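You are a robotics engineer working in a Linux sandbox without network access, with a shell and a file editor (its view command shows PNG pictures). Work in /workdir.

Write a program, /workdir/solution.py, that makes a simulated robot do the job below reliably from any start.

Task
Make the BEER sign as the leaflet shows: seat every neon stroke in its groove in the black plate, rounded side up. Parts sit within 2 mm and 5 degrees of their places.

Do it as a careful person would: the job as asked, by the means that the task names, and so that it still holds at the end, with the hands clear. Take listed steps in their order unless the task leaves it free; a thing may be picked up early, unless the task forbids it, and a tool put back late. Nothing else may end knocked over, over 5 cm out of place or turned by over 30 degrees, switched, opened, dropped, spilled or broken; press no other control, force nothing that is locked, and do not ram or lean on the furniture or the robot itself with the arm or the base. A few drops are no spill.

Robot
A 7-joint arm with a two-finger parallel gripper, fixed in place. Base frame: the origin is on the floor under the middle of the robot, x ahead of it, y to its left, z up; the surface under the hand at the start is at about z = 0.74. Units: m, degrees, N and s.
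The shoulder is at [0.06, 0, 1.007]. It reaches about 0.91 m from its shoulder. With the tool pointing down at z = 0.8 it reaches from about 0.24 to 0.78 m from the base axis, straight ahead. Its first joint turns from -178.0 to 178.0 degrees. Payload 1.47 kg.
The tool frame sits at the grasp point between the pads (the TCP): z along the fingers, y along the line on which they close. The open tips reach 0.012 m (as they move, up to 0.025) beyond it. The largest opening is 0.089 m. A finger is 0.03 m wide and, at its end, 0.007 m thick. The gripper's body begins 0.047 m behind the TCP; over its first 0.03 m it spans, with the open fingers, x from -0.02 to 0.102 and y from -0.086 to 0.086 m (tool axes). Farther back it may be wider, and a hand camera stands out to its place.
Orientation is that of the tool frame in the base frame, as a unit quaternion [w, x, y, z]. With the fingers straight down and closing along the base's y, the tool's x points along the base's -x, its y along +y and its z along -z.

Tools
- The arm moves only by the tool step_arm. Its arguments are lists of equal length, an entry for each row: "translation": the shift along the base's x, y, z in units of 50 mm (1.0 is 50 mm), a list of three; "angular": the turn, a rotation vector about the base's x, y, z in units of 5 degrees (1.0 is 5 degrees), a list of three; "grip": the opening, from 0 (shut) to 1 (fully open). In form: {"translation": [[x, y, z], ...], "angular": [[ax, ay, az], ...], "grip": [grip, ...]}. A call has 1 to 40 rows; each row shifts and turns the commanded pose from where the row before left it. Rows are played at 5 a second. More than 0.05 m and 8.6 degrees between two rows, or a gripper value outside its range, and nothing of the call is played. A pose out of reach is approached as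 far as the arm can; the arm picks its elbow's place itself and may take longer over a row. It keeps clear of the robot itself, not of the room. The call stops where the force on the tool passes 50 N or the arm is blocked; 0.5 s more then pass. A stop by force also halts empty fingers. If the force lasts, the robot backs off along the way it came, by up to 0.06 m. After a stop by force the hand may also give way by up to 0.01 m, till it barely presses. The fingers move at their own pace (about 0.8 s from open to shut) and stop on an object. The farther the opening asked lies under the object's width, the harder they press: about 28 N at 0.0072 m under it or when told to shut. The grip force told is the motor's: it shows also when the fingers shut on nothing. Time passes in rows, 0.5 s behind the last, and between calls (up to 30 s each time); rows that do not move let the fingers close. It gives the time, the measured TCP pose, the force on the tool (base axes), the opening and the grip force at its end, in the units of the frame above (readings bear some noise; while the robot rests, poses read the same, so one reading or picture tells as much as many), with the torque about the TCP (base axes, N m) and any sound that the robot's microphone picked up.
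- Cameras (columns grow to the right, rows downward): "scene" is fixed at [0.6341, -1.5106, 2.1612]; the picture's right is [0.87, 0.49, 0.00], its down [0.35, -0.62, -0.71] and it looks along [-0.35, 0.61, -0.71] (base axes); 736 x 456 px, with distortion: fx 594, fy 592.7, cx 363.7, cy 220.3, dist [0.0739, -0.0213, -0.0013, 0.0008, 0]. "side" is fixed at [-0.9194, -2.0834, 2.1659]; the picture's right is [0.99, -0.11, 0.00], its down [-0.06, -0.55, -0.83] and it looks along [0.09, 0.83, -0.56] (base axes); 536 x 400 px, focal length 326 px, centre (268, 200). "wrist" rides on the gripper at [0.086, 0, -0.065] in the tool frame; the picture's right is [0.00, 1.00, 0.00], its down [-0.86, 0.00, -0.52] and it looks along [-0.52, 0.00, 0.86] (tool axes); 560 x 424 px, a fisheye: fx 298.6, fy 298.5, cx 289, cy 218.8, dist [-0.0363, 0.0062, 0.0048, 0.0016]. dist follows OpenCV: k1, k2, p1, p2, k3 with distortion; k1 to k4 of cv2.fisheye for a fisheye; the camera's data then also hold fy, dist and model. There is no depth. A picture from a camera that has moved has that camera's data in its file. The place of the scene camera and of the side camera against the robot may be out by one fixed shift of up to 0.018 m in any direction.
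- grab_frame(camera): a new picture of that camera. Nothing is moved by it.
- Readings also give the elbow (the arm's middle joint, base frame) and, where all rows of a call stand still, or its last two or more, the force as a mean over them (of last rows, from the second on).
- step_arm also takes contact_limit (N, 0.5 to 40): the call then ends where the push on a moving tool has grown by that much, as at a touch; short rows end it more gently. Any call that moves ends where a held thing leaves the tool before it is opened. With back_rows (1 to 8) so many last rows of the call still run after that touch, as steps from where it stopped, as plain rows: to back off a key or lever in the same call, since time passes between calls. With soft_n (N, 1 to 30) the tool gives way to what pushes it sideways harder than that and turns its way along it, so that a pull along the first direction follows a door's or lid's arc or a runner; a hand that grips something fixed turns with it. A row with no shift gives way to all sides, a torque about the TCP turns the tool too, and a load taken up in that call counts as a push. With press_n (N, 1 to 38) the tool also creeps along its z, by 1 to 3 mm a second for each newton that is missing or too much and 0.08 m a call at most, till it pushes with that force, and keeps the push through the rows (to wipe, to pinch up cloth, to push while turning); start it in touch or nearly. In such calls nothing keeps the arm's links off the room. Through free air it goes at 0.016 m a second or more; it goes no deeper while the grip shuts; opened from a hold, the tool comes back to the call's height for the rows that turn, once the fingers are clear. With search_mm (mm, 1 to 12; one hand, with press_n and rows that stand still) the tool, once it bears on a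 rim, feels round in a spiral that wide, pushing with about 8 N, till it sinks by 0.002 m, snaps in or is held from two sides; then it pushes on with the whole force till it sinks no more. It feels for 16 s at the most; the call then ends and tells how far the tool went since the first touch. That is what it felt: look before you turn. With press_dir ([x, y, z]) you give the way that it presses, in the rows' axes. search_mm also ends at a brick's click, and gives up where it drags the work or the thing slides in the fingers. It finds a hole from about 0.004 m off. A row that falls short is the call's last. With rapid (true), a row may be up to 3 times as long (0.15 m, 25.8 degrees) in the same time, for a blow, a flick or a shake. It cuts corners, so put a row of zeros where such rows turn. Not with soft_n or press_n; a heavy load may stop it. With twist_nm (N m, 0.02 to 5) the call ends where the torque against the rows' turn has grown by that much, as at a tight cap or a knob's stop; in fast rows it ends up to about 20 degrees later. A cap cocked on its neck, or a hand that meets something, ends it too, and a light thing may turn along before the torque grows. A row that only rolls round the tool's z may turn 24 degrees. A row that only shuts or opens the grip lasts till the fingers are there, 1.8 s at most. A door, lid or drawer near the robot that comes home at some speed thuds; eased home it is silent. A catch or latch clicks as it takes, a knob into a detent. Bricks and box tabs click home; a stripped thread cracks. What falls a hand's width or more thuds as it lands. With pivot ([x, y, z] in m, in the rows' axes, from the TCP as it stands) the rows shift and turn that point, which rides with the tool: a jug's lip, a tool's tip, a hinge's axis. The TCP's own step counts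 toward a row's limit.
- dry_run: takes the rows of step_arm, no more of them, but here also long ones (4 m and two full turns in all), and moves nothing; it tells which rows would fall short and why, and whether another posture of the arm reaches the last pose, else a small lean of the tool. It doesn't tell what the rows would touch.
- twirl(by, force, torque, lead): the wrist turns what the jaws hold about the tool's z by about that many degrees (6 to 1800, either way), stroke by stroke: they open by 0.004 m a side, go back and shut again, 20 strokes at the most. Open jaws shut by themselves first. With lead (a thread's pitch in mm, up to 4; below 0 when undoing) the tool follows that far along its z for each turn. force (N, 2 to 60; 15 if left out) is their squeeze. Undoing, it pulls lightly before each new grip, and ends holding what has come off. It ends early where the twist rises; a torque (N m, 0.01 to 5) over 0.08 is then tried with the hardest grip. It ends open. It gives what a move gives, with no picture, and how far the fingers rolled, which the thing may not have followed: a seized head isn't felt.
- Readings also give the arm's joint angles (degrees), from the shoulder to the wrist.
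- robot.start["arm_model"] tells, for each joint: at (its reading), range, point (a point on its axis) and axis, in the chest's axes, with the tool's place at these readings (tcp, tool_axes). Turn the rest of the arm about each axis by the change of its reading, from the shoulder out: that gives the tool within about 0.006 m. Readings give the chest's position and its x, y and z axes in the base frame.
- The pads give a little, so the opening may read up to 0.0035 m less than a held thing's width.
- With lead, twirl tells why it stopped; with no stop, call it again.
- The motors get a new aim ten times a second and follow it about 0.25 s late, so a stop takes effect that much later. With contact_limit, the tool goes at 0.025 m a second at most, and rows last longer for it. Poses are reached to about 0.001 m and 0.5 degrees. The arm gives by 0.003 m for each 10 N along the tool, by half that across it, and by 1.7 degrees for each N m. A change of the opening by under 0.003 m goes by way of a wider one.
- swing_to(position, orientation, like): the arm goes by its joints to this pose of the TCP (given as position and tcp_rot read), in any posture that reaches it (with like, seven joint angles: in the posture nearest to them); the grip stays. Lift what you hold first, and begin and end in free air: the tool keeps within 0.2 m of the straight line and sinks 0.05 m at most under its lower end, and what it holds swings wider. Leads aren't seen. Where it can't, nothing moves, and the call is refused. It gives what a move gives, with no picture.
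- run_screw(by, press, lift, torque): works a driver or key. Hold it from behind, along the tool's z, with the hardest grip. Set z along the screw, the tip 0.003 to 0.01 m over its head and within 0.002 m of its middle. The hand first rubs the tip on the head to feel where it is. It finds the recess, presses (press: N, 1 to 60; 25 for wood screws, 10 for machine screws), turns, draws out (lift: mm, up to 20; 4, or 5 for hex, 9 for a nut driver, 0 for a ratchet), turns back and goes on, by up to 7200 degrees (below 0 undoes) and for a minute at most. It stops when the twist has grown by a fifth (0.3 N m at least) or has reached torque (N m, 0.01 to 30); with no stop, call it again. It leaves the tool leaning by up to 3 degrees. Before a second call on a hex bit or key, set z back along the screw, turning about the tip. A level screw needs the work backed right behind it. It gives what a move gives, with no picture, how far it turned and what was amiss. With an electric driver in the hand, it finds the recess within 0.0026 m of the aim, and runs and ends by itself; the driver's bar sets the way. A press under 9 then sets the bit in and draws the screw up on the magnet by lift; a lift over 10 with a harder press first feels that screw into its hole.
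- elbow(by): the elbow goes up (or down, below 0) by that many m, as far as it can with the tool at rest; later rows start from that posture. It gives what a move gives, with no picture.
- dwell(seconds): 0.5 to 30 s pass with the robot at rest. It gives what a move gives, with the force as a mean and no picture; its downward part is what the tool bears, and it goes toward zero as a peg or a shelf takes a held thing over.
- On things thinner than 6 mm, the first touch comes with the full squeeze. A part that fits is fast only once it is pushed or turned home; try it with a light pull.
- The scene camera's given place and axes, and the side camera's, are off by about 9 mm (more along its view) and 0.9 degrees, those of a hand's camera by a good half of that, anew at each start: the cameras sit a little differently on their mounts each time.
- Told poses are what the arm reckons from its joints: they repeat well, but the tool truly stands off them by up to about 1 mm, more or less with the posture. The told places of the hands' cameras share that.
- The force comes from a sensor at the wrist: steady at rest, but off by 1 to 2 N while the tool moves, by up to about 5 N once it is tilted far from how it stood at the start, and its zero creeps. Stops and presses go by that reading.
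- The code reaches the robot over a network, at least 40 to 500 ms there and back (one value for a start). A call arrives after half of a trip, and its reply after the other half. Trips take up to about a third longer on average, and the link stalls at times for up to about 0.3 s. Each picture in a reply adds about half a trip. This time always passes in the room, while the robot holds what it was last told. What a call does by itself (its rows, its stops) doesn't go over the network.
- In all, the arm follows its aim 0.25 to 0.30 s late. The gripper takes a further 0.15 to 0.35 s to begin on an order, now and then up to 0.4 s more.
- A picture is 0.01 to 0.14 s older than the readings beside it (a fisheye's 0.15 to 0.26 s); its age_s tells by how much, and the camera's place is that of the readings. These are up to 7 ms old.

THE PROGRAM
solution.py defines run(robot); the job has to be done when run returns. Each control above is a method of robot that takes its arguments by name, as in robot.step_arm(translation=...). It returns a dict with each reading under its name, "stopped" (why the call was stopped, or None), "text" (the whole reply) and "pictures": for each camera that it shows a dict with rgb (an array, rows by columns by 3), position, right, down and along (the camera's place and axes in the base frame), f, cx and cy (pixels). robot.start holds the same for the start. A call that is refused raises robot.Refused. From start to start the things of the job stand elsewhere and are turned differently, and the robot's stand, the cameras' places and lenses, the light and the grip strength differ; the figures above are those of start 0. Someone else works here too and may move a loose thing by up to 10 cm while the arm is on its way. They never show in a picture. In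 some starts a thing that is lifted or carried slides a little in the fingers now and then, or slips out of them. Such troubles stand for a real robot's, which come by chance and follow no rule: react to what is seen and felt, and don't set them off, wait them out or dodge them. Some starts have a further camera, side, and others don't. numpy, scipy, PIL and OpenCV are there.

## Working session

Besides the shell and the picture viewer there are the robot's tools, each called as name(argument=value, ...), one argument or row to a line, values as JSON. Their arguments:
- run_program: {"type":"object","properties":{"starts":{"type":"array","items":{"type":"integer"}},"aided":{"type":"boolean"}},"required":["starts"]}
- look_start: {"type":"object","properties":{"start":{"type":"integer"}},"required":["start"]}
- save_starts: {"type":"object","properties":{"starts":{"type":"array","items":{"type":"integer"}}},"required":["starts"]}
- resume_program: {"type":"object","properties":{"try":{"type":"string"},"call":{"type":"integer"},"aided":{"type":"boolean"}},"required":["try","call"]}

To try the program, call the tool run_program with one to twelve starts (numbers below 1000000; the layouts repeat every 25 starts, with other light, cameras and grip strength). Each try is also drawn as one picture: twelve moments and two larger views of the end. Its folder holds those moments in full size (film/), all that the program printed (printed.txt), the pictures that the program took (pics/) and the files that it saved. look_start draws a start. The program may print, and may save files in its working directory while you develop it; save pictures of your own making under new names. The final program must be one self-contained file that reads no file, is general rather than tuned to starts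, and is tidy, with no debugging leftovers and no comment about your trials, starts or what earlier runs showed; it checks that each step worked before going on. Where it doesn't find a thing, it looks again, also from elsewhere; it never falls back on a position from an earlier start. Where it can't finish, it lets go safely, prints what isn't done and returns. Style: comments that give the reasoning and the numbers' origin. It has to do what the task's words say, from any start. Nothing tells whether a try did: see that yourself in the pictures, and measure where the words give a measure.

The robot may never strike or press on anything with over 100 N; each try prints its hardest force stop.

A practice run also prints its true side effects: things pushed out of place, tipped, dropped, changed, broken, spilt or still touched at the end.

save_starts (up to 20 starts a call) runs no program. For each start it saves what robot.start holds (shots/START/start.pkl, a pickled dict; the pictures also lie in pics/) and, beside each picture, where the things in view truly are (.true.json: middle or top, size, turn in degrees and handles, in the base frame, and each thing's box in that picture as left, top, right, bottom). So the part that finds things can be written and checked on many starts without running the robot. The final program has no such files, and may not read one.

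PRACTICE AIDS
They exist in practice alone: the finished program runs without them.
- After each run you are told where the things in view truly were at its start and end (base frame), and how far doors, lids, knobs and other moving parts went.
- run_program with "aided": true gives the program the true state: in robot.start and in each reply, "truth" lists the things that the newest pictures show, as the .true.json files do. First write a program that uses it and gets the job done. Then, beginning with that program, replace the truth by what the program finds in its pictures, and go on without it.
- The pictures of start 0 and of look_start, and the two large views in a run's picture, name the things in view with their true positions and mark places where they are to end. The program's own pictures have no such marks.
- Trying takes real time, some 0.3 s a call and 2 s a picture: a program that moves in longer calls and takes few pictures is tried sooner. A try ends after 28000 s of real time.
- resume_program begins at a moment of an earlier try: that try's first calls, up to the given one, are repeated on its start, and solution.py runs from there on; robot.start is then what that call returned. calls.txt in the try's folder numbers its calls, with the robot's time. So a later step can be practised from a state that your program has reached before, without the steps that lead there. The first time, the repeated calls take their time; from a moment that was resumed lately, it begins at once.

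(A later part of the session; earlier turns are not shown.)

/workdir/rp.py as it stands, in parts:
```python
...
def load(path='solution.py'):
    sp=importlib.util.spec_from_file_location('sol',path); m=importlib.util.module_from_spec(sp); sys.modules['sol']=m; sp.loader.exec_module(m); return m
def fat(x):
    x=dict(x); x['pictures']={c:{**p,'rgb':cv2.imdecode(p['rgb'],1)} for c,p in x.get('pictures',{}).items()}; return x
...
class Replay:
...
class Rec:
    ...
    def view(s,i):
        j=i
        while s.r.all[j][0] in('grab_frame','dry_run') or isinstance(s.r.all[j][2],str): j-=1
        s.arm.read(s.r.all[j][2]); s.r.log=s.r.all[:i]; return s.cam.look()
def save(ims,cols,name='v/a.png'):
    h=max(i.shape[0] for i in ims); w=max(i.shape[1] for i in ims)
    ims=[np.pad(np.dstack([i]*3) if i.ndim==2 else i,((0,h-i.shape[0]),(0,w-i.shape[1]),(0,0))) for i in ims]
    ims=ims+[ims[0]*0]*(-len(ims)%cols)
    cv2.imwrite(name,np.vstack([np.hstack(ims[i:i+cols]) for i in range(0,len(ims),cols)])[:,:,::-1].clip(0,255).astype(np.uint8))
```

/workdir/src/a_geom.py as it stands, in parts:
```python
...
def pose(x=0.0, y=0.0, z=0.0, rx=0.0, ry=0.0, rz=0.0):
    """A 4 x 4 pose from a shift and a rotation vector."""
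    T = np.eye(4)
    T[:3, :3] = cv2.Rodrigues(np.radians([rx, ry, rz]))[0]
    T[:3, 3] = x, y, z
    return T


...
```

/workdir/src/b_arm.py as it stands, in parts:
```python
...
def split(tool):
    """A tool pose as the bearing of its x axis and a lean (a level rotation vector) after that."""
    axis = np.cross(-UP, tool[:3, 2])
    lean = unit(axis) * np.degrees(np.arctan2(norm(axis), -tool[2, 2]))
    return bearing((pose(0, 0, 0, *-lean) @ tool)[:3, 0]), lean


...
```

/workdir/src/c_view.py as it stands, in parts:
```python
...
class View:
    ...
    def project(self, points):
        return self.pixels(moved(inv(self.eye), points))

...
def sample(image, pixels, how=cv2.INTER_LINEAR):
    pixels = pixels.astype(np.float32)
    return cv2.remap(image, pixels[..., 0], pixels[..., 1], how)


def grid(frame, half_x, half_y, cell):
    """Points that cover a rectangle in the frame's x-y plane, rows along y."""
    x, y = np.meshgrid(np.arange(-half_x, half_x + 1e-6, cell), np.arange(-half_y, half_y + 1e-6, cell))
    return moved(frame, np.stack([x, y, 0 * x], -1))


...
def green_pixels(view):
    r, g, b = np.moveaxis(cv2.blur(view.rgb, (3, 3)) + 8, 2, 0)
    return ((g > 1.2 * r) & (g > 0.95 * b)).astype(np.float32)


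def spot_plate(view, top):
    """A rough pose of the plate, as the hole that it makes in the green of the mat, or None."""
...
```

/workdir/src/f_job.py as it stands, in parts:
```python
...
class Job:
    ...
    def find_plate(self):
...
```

run_program(
  starts=[31,1,2,3],
  aided=true,
)

```text
start 31: the program crashed; ended at 8 s after 4 calls; force stops 0; side effects: none; picture: runs/010_start31/film.png
truly, at the start (base frame, m): white neon upright middle [0.199, 0.698, 0.748], turned 149.0 degrees; white neon upright middle [0.23, 0.601, 0.748], turned -49.0 degrees; white neon upright middle [0.056, 0.669, 0.748], turned 36.0 degrees; white neon upright middle [0.335, 0.601, 0.748], turned 42.0 degrees; white neon bow middle [0.132, 0.619, 0.748], turned 46.0 degrees; white neon bow middle [0.331, 0.697, 0.748], turned -86.0 degrees; white neon bow middle [0.84, 0.228, 0.748], turned 49.0 degrees; short white neon bar middle [0.66, 0.095, 0.748], turned -129.0 degrees; short white neon bar middle [0.689, -0.126, 0.748], turned -2.0 degrees; short white neon bar middle [0.489, 0.094, 0.748], turned 173.0 degrees; short white neon bar middle [0.56, 0.0, 0.748], turned -41.0 degrees; short white neon bar middle [0.798, 0.308, 0.748], turned -23.0 degrees; short white neon bar middle [0.546, 0.068, 0.748], turned 113.0 degrees; white neon leg middle [0.757, 0.218, 0.748], turned 13.0 degrees; long blue neon line middle [0.539, 0.496, 0.748], turned -49.0 degrees; long blue neon line middle [0.629, 0.244, 0.748], turned 50.0 degrees
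truly, at the end (base frame, m): white neon upright middle [0.199, 0.698, 0.748], turned 149.0 degrees; white neon upright middle [0.23, 0.601, 0.748], turned -49.0 degrees; white neon upright middle [0.056, 0.669, 0.748], turned 36.0 degrees; white neon upright middle [0.335, 0.601, 0.748], turned 42.0 degrees; white neon bow middle [0.132, 0.619, 0.748], turned 46.0 degrees; white neon bow middle [0.331, 0.697, 0.748], turned -86.0 degrees; white neon bow middle [0.84, 0.228, 0.748], turned 49.0 degrees; short white neon bar middle [0.66, 0.095, 0.748], turned -129.0 degrees; short white neon bar middle [0.689, -0.126, 0.748], turned -2.0 degrees; short white neon bar middle [0.489, 0.094, 0.748], turned 173.0 degrees; short white neon bar middle [0.56, 0.0, 0.748], turned -41.0 degrees; short white neon bar middle [0.798, 0.308, 0.748], turned -23.0 degrees; short white neon bar middle [0.546, 0.068, 0.748], turned 113.0 degrees; white neon leg middle [0.757, 0.218, 0.748], turned 13.0 degrees; long blue neon line middle [0.539, 0.496, 0.748], turned -49.0 degrees; long blue neon line middle [0.629, 0.244, 0.748], turned 50.0 degrees



























































































































































































































































































































































































































































































































































































































































































































































































































































































































































































































































































































































































































































































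




































































































































































































































































































































































































































































































































































































































Traceback (most recent call last):
  File "solution.py", line 1261, in run
    try: _run(r)
         ~~~~^^^
  File "solution.py", line 1235, in run
    Job(robot).work()
    ~~~~~~~~~~~~~~~^^
  File "solution.py", line 1215, in work
    self.find_plate()
    ~~~~~~~~~~~~~~~^^
  File "solution.py", line 1021, in find_plate
    middle = plate[:3, 3]
             ~~~~~^^^^^^^
TypeError: 'NoneType' object is not subscriptable

start 1: the program ran to its end; ended at 759 s after 512 calls; force stops 0; side effects: none; picture: runs/010_start1/film.png
truly, at the start (base frame, m): white neon upright middle [0.292, 0.025, 0.748], turned -81.0 degrees; white neon upright middle [0.379, 0.389, 0.748], turned -34.0 degrees; white neon upright middle [0.307, 0.264, 0.748], turned -38.0 degrees; white neon upright middle [0.627, 0.417, 0.748], turned 31.0 degrees; white neon bow middle [0.538, 0.366, 0.748], turned -30.0 degrees; white neon bow middle [0.654, 0.28, 0.748], turned -170.0 degrees; white neon bow middle [0.469, -0.349, 0.748], turned -178.0 degrees; short white neon bar middle [0.728, -0.205, 0.748], turned 114.0 degrees; short white neon bar middle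 [0.651, -0.299, 0.748], turned 27.0 degrees; short white neon bar middle [0.435, -0.266, 0.748], turned -157.0 degrees; short white neon bar middle [0.327, -0.261, 0.748], turned 129.0 degrees; short white neon bar middle [0.405, -0.382, 0.748], turned -49.0 degrees; short white neon bar middle [0.316, -0.365, 0.748], turned -66.0 degrees; white neon leg middle [0.468, -0.427, 0.748], turned -140.0 degrees; long blue neon line middle [0.519, 0.21, 0.748], turned 10.0 degrees; long blue neon line middle [0.673, -0.082, 0.748], turned -90.0 degrees
truly, at the end (base frame, m): white neon upright middle [0.461, -0.108, 0.755], turned 0.0 degrees; white neon upright middle [0.461, -0.034, 0.755], turned 0.0 degrees; white neon upright middle [0.461, 0.04, 0.755], turned 0.0 degrees; white neon upright middle [0.46, 0.114, 0.755], turned 0.0 degrees; white neon bow middle [0.437, 0.086, 0.755], turned -90.0 degrees; white neon bow middle [0.484, -0.135, 0.755], turned -90.0 degrees; white neon bow middle [0.484, 0.087, 0.755], turned -90.0 degrees; short white neon bar middle [0.502, -0.061, 0.755], turned 90.0 degrees; short white neon bar middle [0.461, -0.061, 0.755], turned -90.0 degrees; short white neon bar middle [0.42, -0.06, 0.755], turned 90.0 degrees; short white neon bar middle [0.461, 0.013, 0.755], turned -90.0 degrees; short white neon bar middle [0.501, 0.014, 0.755], turned 90.0 degrees; short white neon bar middle [0.42, 0.013, 0.755], turned 90.0 degrees; white neon leg middle [0.436, -0.139, 0.755], turned -146.0 degrees; long blue neon line middle [0.529, -0.02, 0.755], turned -90.0 degrees; long blue neon line middle [0.392, -0.019, 0.755], turned -90.0 degrees

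start 2: the program ran to its end; ended at 792 s after 543 calls; force stops 0; side effects: none; picture: runs/010_start2/film.png
truly, at the start (base frame, m): white neon upright middle [0.315, 0.346, 0.748], turned 80.0 degrees; white neon upright middle [0.515, 0.337, 0.748], turned 78.0 degrees; white neon upright middle [0.25, 0.407, 0.748], turned 57.0 degrees; white neon upright middle [0.594, 0.221, 0.748], turned 88.0 degrees; white neon bow middle [0.386, 0.293, 0.748], turned 62.0 degrees; white neon bow middle [0.424, 0.551, 0.748], turned -59.0 degrees; white neon bow middle [0.593, -0.213, 0.748], turned 122.0 degrees; short white neon bar middle [0.556, -0.4, 0.748], turned 135.0 degrees; short white neon bar middle [0.514, -0.231, 0.748], turned -88.0 degrees; short white neon bar middle [0.484, -0.266, 0.748], turned 107.0 degrees; short white neon bar middle [0.445, -0.344, 0.748], turned -58.0 degrees; short white neon bar middle [0.335, -0.24, 0.748], turned -148.0 degrees; white neon leg middle [0.611, -0.138, 0.748], turned -84.0 degrees; long blue neon line middle [0.398, 0.228, 0.748], turned -2.0 degrees; long blue neon line middle [0.402, -0.17, 0.748], turned -3.0 degrees; orange neon arc middle [0.403, 0.451, 0.748], turned 3.0 degrees
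truly, at the end (base frame, m): white neon upright middle [0.411, 0.09, 0.755], turned 0.0 degrees; white neon upright middle [0.411, 0.016, 0.755], turned 0.0 degrees; white neon upright middle [0.411, 0.164, 0.755], turned 0.0 degrees; white neon upright middle [0.41, -0.058, 0.755], turned 0.0 degrees; white neon bow middle [0.434, 0.136, 0.755], turned -91.0 degrees; white neon bow middle [0.434, -0.086, 0.755], turned -90.0 degrees; white neon bow middle [0.386, 0.136, 0.755], turned -90.0 degrees; short white neon bar middle [0.369, 0.063, 0.755], turned 90.0 degrees; short white neon bar middle [0.451, 0.064, 0.755], turned -90.0 degrees; short white neon bar middle [0.41, -0.011, 0.755], turned -90.0 degrees; short white neon bar middle [0.451, -0.011, 0.755], turned 90.0 degrees; short white neon bar middle [0.41, 0.063, 0.755], turned 90.0 degrees; short white neon bar middle [0.37, -0.011, 0.755], turned 90.0 degrees; white neon leg middle [0.386, -0.089, 0.755], turned 34.0 degrees; long blue neon line middle [0.341, 0.03, 0.755], turned 90.0 degrees; long blue neon line middle [0.479, 0.031, 0.755], turned 90.0 degrees

start 3: the program ran to its end; ended at 1039 s after 582 calls; force stops 0; side effects: none; picture: runs/010_start3/film.png
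truly, at the start (base frame, m): white neon upright middle [0.34, 0.231, 0.748], turned -172.0 degrees; white neon upright middle [0.412, 0.29, 0.748], turned -97.0 degrees; white neon upright middle [0.479, 0.257, 0.748], turned -99.0 degrees; white neon upright middle [0.681, 0.262, 0.748], turned 25.0 degrees; white neon bow middle [0.541, 0.238, 0.748], turned 159.0 degrees; white neon bow middle [0.403, 0.379, 0.748], turned 125.0 degrees; white neon bow middle [0.565, -0.372, 0.748], turned 26.0 degrees; short white neon bar middle [0.357, -0.303, 0.748], turned -36.0 degrees; short white neon bar middle [0.35, -0.241, 0.748], turned 51.0 degrees; short white neon bar middle [0.452, -0.413, 0.748], turned -30.0 degrees; short white neon bar middle [0.278, -0.106, 0.748], turned 155.0 degrees; short white neon bar middle [0.58, -0.265, 0.748], turned -102.0 degrees; short white neon bar middle [0.421, -0.231, 0.748], turned 101.0 degrees; white neon leg middle [0.473, -0.23, 0.748], turned -80.0 degrees; long blue neon line middle [0.472, 0.182, 0.748], turned -3.0 degrees; long blue neon line middle [0.269, -0.294, 0.748], turned 86.0 degrees
truly, at the end (base frame, m): white neon upright middle [0.461, 0.04, 0.755], turned -180.0 degrees; white neon upright middle [0.461, -0.034, 0.755], turned -180.0 degrees; white neon upright middle [0.46, -0.108, 0.755], turned -180.0 degrees; white neon upright middle [0.461, 0.114, 0.755], turned 0.0 degrees; white neon bow middle [0.483, 0.087, 0.755], turned -89.0 degrees; white neon bow middle [0.484, -0.136, 0.755], turned -90.0 degrees; white neon bow middle [0.437, 0.086, 0.755], turned -90.0 degrees; short white neon bar middle [0.46, 0.014, 0.755], turned 90.0 degrees; short white neon bar middle [0.42, -0.061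, 0.755], turned 90.0 degrees; short white neon bar middle [0.419, 0.013, 0.755], turned 91.0 degrees; short white neon bar middle [0.501, 0.014, 0.755], turned -90.0 degrees; short white neon bar middle [0.46, -0.061, 0.755], turned -90.0 degrees; short white neon bar middle [0.501, -0.061, 0.755], turned 90.0 degrees; white neon leg middle [0.436, -0.139, 0.755], turned 34.0 degrees; long blue neon line middle [0.529, -0.02, 0.755], turned -90.0 degrees; long blue neon line middle [0.385, -0.078, 0.756], turned 90.0 degrees
```

```bash
cd /workdir; cat > odd <<'E'
#!/bin/bash
# only the lines of a log that tell of trouble
./lg $1 | awk '/SETBACK|NOT|survey|wiggle|REFUSED|left the tool|thud|cal |not done|Not done|!!/ {print; next} /press/ { s=$0; sub(/.*press \[/,"",s); sub(/\].*/,"",s); n=split(s,a," "); for(i=1;i<=n;i++) if (a[i]>0.7||a[i]<-1.2) {print; next} }' | cut -c1-200
E
chmod +x odd; for s in 1 2 3; do echo == $s; ./odd 010_start$s; done; ./lg 010_start3 400 | cut -c1-200 | tail -42; ls runs/010_start31/pics
python3 -c "
import cv2,numpy as np,glob
f=sorted(glob.glob('runs/010_start31/pics/*wrist.png'))
cv2.imwrite('v/a.png',np.hstack([cv2.imread(x) for x in f]))"
```

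```text
== 1
[16] cal [459.4 -20.29 751.38 0.02 -0.12 -89.82] 0.9 [-4.54 -5.83 -2.1 -0.08 0 -0.68] [-0.16 0.48 0.04 -0.08]
[44] survey 10 missing [] []
[474] wiggle [0 0.3 0.6] 1.4 [0 1 0]
[500] wiggle [0 -0.3 0.1] 0.9 [-1 1 0]
== 2
[16] cal [410.05 29.86 751.87 0.01 0.09 -89.84] 0.89 [2.85 -0.15 -0.37 -0.38 0.84 -0.27] [-0.56 0.35 0.83 0.01]
[44] survey 10 missing ['arc'] [('arc', 3.3), ('arc', 33.0)]
[469] SETBACK no stroke for it can be taken
[491] survey 10 missing ['arc'] [('arc', 21.5), ('arc', 30.6), ('arc', 34.0)]
[491] SETBACK no stroke for it can be taken
[513] survey 10 missing [] [('arc', 1.1), ('arc', 32.4)]
== 3
[16] cal [459.87 -19.73 751.35 -0.06 0.04 -89.94] 0.91 [-4.65 0.1 2.21 0.1 -0.14 -0.35] [0.1 0.37 0.14 -0.07]
[44] survey 10 missing [] [('bar', 2.6), ('bar', 2.7), ('arc', 1.0), ('arc', 32.6)]
[191] wiggle [-0.3 -0.2 -0.2] 1.4 [-2 2 1]
[244] wiggle [0.3 -0.4 -0.5] 0.7 [0 0 0]
 [420] stopped in row 15: the held thing left the tool; the commanded pose is now the measured one
[420] SETBACK the arm did not get there
[442] survey 10 missing [] [('bar', 2.7), ('arc', 1.0), ('arc', 33.2)]
[446] SETBACK the fingers met something
[468] survey 10 missing [] [('bar', 2.6), ('arc', 1.0), ('arc', 31.7)]
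[472] SETBACK the fingers met something
[494] survey 10 missing [] [('bar', 3.0), ('arc', 1.1), ('arc', 31.9)]
[536] wiggle [0.1 0.1 -0.9] 4.3 [-2 0 9]
[548] wiggle [0.6 -0.5 -0.5] 4.0 [-2 0 12]
[559] wiggle [0.2 -0.9 0.4] 4.0 [-2 0 9]
[569] wiggle [0.5 -0.9 0.2] 4.7 [-2 0 9]
[571] NOT SEATED
[580] press [4.49 4.72]
 [420] stopped in row 15: the held thing left the tool; the commanded pose is now the measured one
[420] SETBACK the arm did not get there
[442] survey 10 missing [] [('bar', 2.7), ('arc', 1.0), ('arc', 33.2)]
[442] lower blue line cost 0.29 at [49 -91] lean [0 0] twist 70
[444] look [0.07 0.26 -0.04 -0.57] 1.0 1.0
[446] SETBACK the fingers met something
[468] survey 10 missing [] [('bar', 2.6), ('arc', 1.0), ('arc', 31.7)]
[468] lower blue line cost 0.29 at [49 -91] lean [0 0] twist 70
[470] look [-0.02 0 -0.02 -0.57] 1.0 1.0
[472] SETBACK the fingers met something
[494] survey 10 missing [] [('bar', 3.0), ('arc', 1.1), ('arc', 31.9)]
[494] upper orange arc cost 0.56 at [478 40] lean [0 0] twist -20
[496] look [-3.76 -1.23 -0.9 0.85] 0.63 0.71
[499] grip 9.2 8.8 [-0.45 -0.12 -0.46 0.09 -0.14 0.03]
[502] hand [0.24 0.09 -0.01 0 -0.04 -0.61] 1.0 1.0
[506] rest -0.16 [-0.5 -0.6 4.3] [0.03 0.01 0.06 -0.1 -0.05 -0.01] 1.0 1.0 plate [0.31 -0.41 0.22 0.27] 1.0
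[509] push 0 [-0.2 -0.3 -0.1] 6.3 | [0.2 0.3 0.1] 2.5 [1 0 0]
[510] home [-0.1 0.5 0.6] -0.2 [-1 -1 6]
[519] press [-0.39 -0.42]
[519] lower orange arc cost 0.84 at [-426 87] lean [0 0] twist 72
[521] look [-0.18 0.31 0.47 0.72] 0.85 1.0
[524] grip 8.7 8.8 [0.21 -0.37 0.24 0.14 0.09 0.01]
[527] hand [0.29 -0.31 -0.03 -0.01 0.18 -0.41] 0.78 1.0
[531] rest 3.05 [0.6 0.2 -0.4] [-2.26 0.97 -3.2 0.24 -0.09 3.15] 0.54 1.0 plate [0.14 -0.05 0.06 0.05] 0.9
[535] push 1 [0.1 0.3 0.3] 6.7 | [0 -0.1 -0.3] 4.3 [-1 0 5]
[536] wiggle [0.1 0.1 -0.9] 4.3 [-2 0 9]
[537] home [0.2 0.3 -0.7] 4.1 [0 1 1]
[542] rest -0.87 [1.1 0.8 5.1] [-5.77 -0.27 0.8 -0.18 0.04 2.45] 0.66 0.14 plate [-1.26 -1.04 -0.03 0.24] 0.81
[547] push 2 [-0.3 -0.2 0.4] 6.8 | [-0.2 -0.6 -0.5] 4.4 [-1 -1 8]
[548] wiggle [0.6 -0.5 -0.5] 4.0 [-2 0 12]
[549] home [0.3 0.1 0.2] 3.8 [-1 0 2]
[554] rest -0.46 [0.9 -1.9 8.5] [6.35 -0.1 0.5 0.19 0.16 -3.07] 0.64 1.0 plate [-0.17 -0.02 -0.04 0.05] 0.79
[558] push 1 [-0.2 0.1 -0.3] 6.9 | [0 -0.4 -0.3] 4.2 [-2 0 9]
[559] wiggle [0.2 -0.9 0.4] 4.0 [-2 0 9]
[560] home [-0.1 -0.5 0.2] 4.1 [0 0 1]
[565] rest -0.74 [0.2 0.3 7.3] [0.69 -0.27 0.47 -0.03 0.1 -1.06] 0.71 1.0 plate [1.23 1.41 0.05 -0.47] 0.51
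[568] push 0 [0 0.5 -0.1] 7.6 | [0.1 0.2 -0.1] 4.8 [-2 0 9]
[569] wiggle [0.5 -0.9 0.2] 4.7 [-2 0 9]
[570] home [0.4 -0.7 0.4] 4.7 [0 0 1]
[571] NOT SEATED
[580] press [4.49 4.72]
[580] pads [0 0.1 0.13 0.07 0.07 0.14 0.19 0.14 0.2 0.14 0.14 0.23 0.21]
000_scene.json
000_scene.png
000_side.json
000_side.png
000_wrist.json
000_wrist.png
005_wrist.json
005_wrist.png
```

View /workdir/v/a.png

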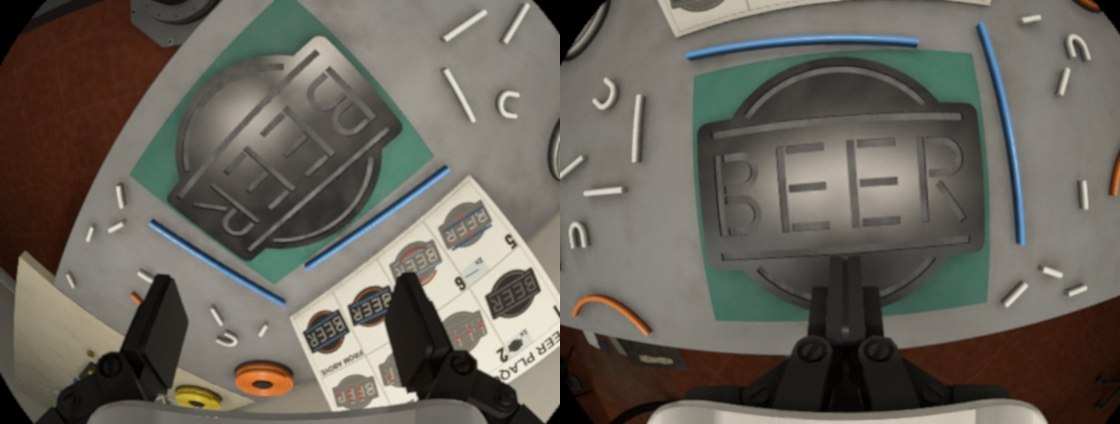

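```bash
cd /workdir && ls shots | tr '\n' ' '; ls runs | tr '\n' ' '; python3 -c "
import cv2,numpy as np,glob
f=sorted(glob.glob('runs/010_start31/pics/*wrist.png'))
a,b=[cv2.imread(x)[:,:,::-1] for x in f]
print(a[160:175,140:160].mean((0,1)),a[150:165,405:420].mean((0,1)),np.median(a.reshape(-1,3),0))
print(b[85:110,145:170].mean((0,1)),b[280:305,380:410].mean((0,1)),np.median(b.reshape(-1,3),0))
t=[cv2.resize(cv2.imread(x),None,fx=.6,fy=.6,interpolation=cv2.INTER_AREA) for x in ('runs/010_start2/top45.png','runs/010_start2/top492.png','runs/010_start3/top45.png','runs/010_start3/top443.png')]
cv2.imwrite('v/a.png',np.vstack([np.hstack(t[:2]),np.hstack(t[2:])]))"
```

```text
0 1 10 11 12 13 14 2 3 4 5 6 7 8 9 003_start0 004_start0 005_start0 006_start0 007_start1 007_start12 007_start4 007_start6 007_start7 007_start9 008_start0 008_start4 009_start0 009_start4 009_start6 009_start7 010_start1 010_start2 010_start3 010_start31 [ 72.51 111.26  95.14] [ 85.44       131.25333333 113.2       ] [117. 115. 104.]
[ 73.7072 114.5968  97.7696] [ 65.856      101.04933333  86.65866667] [106. 108.  98.]
```

View /workdir/v/a.png

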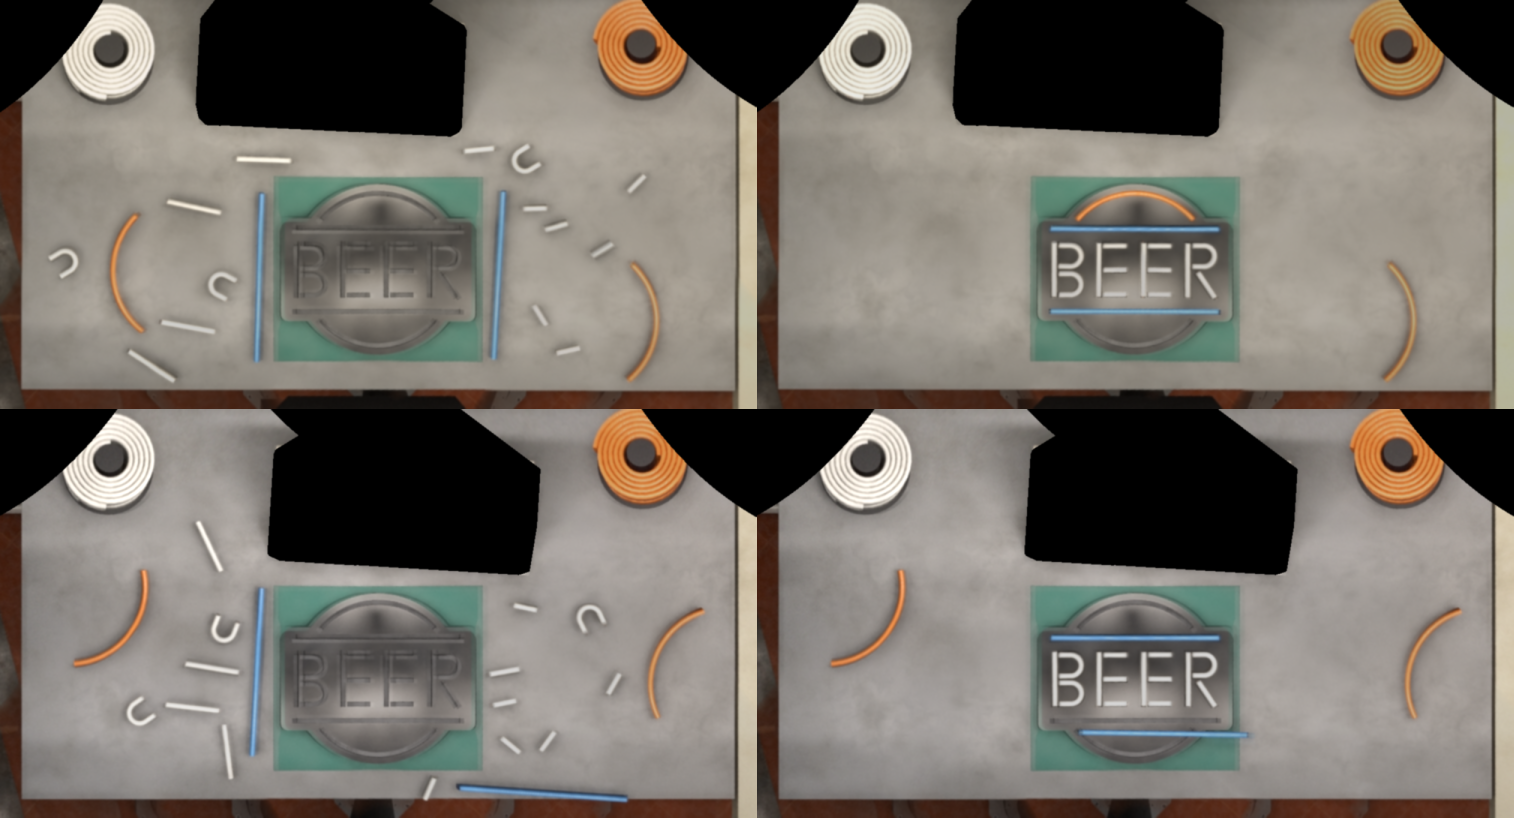

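```bash
cd /workdir && cat > t13.py <<'E'
from rp import *
S=load(); globals().update({k:v for k,v in vars(S).items() if not k.startswith('__')})
r=Replay('010_start31'); S._R=r; j=Job(r)
try: j.find_plate()
except Exception as e: print(e)
print(j.camera.shifts)
v=j.camera.view(fat(r.all[4][2])['pictures']['wrist'])
print(spot_plate(v,752))
points = grid(pose(400, 100, 752), 700, 900, 5.)
g=sample(green_pixels(v)*v.clear,v.project(points))
save([green_pixels(v)*200+v.clear*50,g*255],2)
E
python3 t13.py
```

```text
'NoneType' object is not subscriptable
[array([-0.83,  1.07,  0.23]), array([-0.67,  0.87,  0.42])]
None
```

View /workdir/v/a.png

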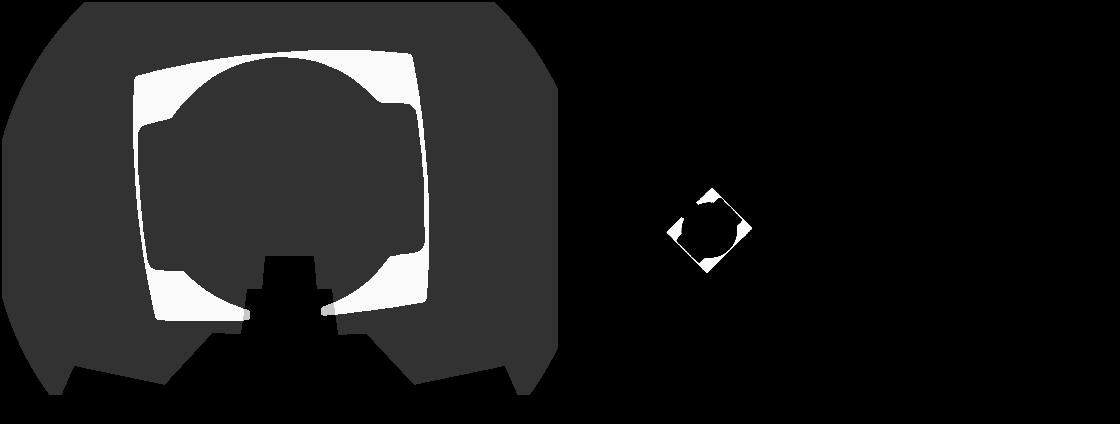

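```bash
cd /workdir && for s in 1 2 3; do ./lg 010_start$s | grep -E 'cost|hand|rest|push|home|press' | sed -E 's/ cost.*//; s/ of the//' | awk '/hand/{printf " H%s %s,%s e%s",$1,$3,$4,$NF;next} /rest/{printf " R %s %s,%s s%s e%s p%s",$3,$7,$8,$13,$14,$NF;next} /push/{printf " n%s z%s",$3,$12;next} /home/{printf " %s %s %s %s",$3,$4,$5,$6;next} /press/{printf " %s %s",$3,$4;next} {printf "\n%s %s",$2,$3}' | tr -d '[]' | grep -v upright | cut -c1-150; done
```

```text
upper bow H161 0.23,0 e0.57 R 0.19 -0.07,-0.03 s0.92 e0.64 p0.86 n2 z2.3 -0.3 0.2 0.2 -0.0 -0.18 -0.43
lower bow H188 0.54,-0.15 e0.12 R -0.0 -0.06,-0.06 s0.87 e1.0 p0.94 n0 z1.8 0 -0.2 -0.2 -0.2 -0.21 -0.16
bow R H215 0.53,-0.05 e0.5 R -0.7 0.36,-0.03 s0.81 e0.91 p0.88 n0 z1.8 -0.5 -0.1 -0.1 -0.0 -0.54 -0.39
leg R H240 -0.16,-0.09 e0.67 R -0.28 -0.32,-0.04 s0.81 e0.71 p0.94 n4 z2.0 0 0 0 -0.0 -0.6 
top bar H266 0.01,-0.11 e0.33 R -0.04 -0.14,0.12 s0.93 e0.94 p0.86 n1 z2.5 -0.6 -0.3 -0.4 -0.2 -0.22 
middle bar H289 0.44,-0.12 e0.17 R -0.15 -0.53,-0.1 s0.86 e0.83 p0.94 n1 z2.1 0.2 0 -0.1 0.2 -0.46 
bottom bar H312 0.8,-0.08 e0.0 R -0.19 -0.45,-0.08 s1.0 e1.0 p0.81 n0 z1.5 0.2 0.3 0.3 0.0 -0.2 
top bar H334 0.51,-0.1 e0.67 R -0.11 -0.13,0.07 s0.93 e0.89 p0.85 n1 z1.9 0.1 -0.2 -0.1 -0.1 -0.51 
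middle bar H357 0.44,-0.29 e0.67 R -0.32 -0.21,0.28 s0.79 e0.17 p0.96 n4 z1.8 -0.2 -0.1 -0.1 -0.2 -0.55 
bottom bar H383 0.27,-0.08 e0.94 R -0.07 -0.06,0.08 s1.0 e1.0 p0.86 n3 z2.4 0.2 -0.4 -0.3 -0.3 -0.38 
upper blue H408 0.04,0.12 e1.0 R -0.17 0.09,0.1 s1.0 e1.0 p0.9 n5 z2.1 -0.3 -0.1 -0.3 -0.0 -0.55 -0.16
lower blue H438 -0.51,0.29 e1.0 R -0.04 0.05,0.03 s1.0 e1.0 p0.92 n1 z1.6 0.4 0 -0.3 -0.2 -0.64 0.05
upper orange H464 0.5,0.02 e1.0 R -0.22 0.04,-0.03 s0.98 e1.0 p1.0 n2 z3.8 -0.2 0.1 0.1 -0.0 -0.34 -0.64
lower orange H492 1.27,0.09 e1.0 R -0.27 0,0.13 s1.0 e1.0 p0.67 n0 z3.9 0.1 -0.3 -0.2 0.1 -0.16 -0.46

upper bow H156 0.06,0.04 e0.43 R -0.01 0.08,-0.04 s0.95 e1.0 p0.94 n0 z2.0 -0.3 0.4 0.4 -0.0 -0.57 -0.54
lower bow H181 1.08,0.13 e0.56 R -0.35 -0.4,-0.24 s0.71 e0.67 p0.77 n1 z2.1 0.2 -0.2 -0.2 0.3 -0.51 -0.68
bow R H207 0.21,-0.15 e0.62 R 0.05 0,0.06 s0.82 e0.69 p0.95 n0 z1.9 0.5 0.5 0.5 -0.2 -0.32 -0.19
leg R H232 0.18,-0.06 e0.86 R 0.2 -0.08,0.09 s0.89 e0.81 p0.9 n3 z1.3 0.2 -0.1 -0 0.1 -0.14 
top bar H257 0.3,0.17 e0.0 R -0.26 -0.27,-0.08 s0.88 e0.83 p0.84 n0 z1.8 -0.4 0.4 0.5 0.6 -0.35 
middle bar H279 0.56,0.09 e0.33 R 0.2 -0.03,0.12 s0.64 e0.44 p0.95 n2 z2.5 0.4 0.2 0.2 -0.1 -0.29 
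bottom bar H303 0.17,-0.2 e0.0 R -0.57 -0.22,-0.15 s0.93 e0.9 p0.87 n1 z2.0 -0.1 -0.2 -0.2 -0.0 -0.42 
top bar H326 0.53,-0.15 e0.74 R -0.11 -0.4,-0.09 s0.88 e0.83 p0.85 n1 z2.6 0.3 -0.5 -0.3 -0.3 -0.37 
middle bar H349 0.28,0.01 e0.67 R -0.14 -0.25,0.05 s0.76 e0.14 p0.95 n2 z2.2 0 -0.3 -0.4 -0.2 -0.4 
bottom bar H373 -0.11,-0.13 e0.86 R -0.3 -0.27,0.28 s0.94 e0.9 p0.81 n2 z2.1 -0.3 -0.1 -0.1 -0.0 -0.44 
upper blue H397 -0.24,-0.01 e1.0 R 0.01 -0.04,0.09 s1.0 e1.0 p0.86 n3 z1.5 -0.4 -0.5 0.6 0.2 -0.44 -0.15
lower blue H425 0.05,0.07 e1.0 R -0.32 0.02,0.13 s1.0 e1.0 p0.9 n2 z2.3 -0.3 -0.3 0.1 0.0 -0.45 -0.16
upper orange H452 0.06,0.14 e1.0 R -0.08 0.15,0.08 s0.97 e1.0 p1.0 n0 z1.4 0 0 0.5 -0.0 -0.27 -0.08
lower orange H521 0.13,0.08 e1.0 R -0.3 -0.11,0.12 s0.94 e1.0 p0.74 n3 z1.5 0.5 -0.5 -0 -0.1 -0.43 -0.52

upper bow H156 0.23,0.04 e0.69 R -0.03 -0.03,0 s0.85 e0.69 p0.95 n2 z1.8 0.1 -0.1 -0.1 -0.3 -0.37 -0.44
lower bow H183 1.01,-0.04 e0.0 R -0.33 0.28,-0.03 s0.93 e1.0 p0.95 n0 z4.0 -0.3 0 -0 0.2 -0.42 -0.28
bow R H209 1.11,0.28 e0.91 R 1.79 -1.13,-0.36 s0.85 e0.6 p0.97 n2 z1.8 0 0.6 0.6 -0.1 -0.51 -0.58
leg R H236 0.06,0.03 e0.95 R -0.05 -0.07,-0.08 s0.89 e0.86 p0.93 n0 z3.8 0.2 -0.2 -0.1 -0.1 -0.45 
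top bar H259 0.19,-0.09 e0.2 R -0.43 -0.41,0.14 s0.86 e0.84 p0.87 n0 z2.4 -0.4 0.3 0.2 0.2 -0.25 
middle bar H281 -0.25,-0.02 e0.0 R -0.3 -0.09,0 s0.71 e0.58 p0.95 n0 z2.9 -0.5 0.7 0.8 0.1 -0.49 
bottom bar H303 -0.46,0.07 e0.0 R 0.16 -0.07,0.1 s0.91 e0.86 p0.82 n1 z1.7 -0.1 0.3 0.6 -0.3 -0.44 
top bar H326 0.09,-0.04 e0.4 R -0.15 -0.2,-0.02 s0.97 e0.95 p0.86 n0 z2.3 0 -0.5 -0.5 -0.0 -0.47 
middle bar H348 0.38,-0.05 e0.0 R -0.4 -0.19,0.05 s0.79 e0.0 p0.96 n2 z1.8 -0.4 -0.6 -0.6 -0.1 -0.41 
bottom bar H372 0.56,-0.26 e0.17 R -0.15 -0.18,0.42 s0.97 e0.95 p0.9 n2 z2.5 -0.1 -0.4 -0.4 -0.2 -0.55 
upper blue H396 0.32,0.17 e1.0 R 0.17 0,-0.07 s1.0 e1.0 p0.79 n0 z1.9 0.1 -0.2 -0.2 -0.1 -0.15 -0.2
lower blue
lower blue
lower blue
upper orange H502 0.24,0.09 e1.0 R -0.16 0.03,0.01 s1.0 e1.0 p1.0 n0 z2.5 -0.1 0.5 0.6 -0.2 -0.39 -0.42
lower orange H527 0.29,-0.31 e1.0 R 3.05 -2.26,0.97 s0.54 e1.0 p0.9 n1 z4.3 0.2 0.3 -0.7 4.1 R -0.87 -5.77,-0.27 s0.66 e0.14 p0.81 n2 z4.4 0.3 0.1 0.2
```

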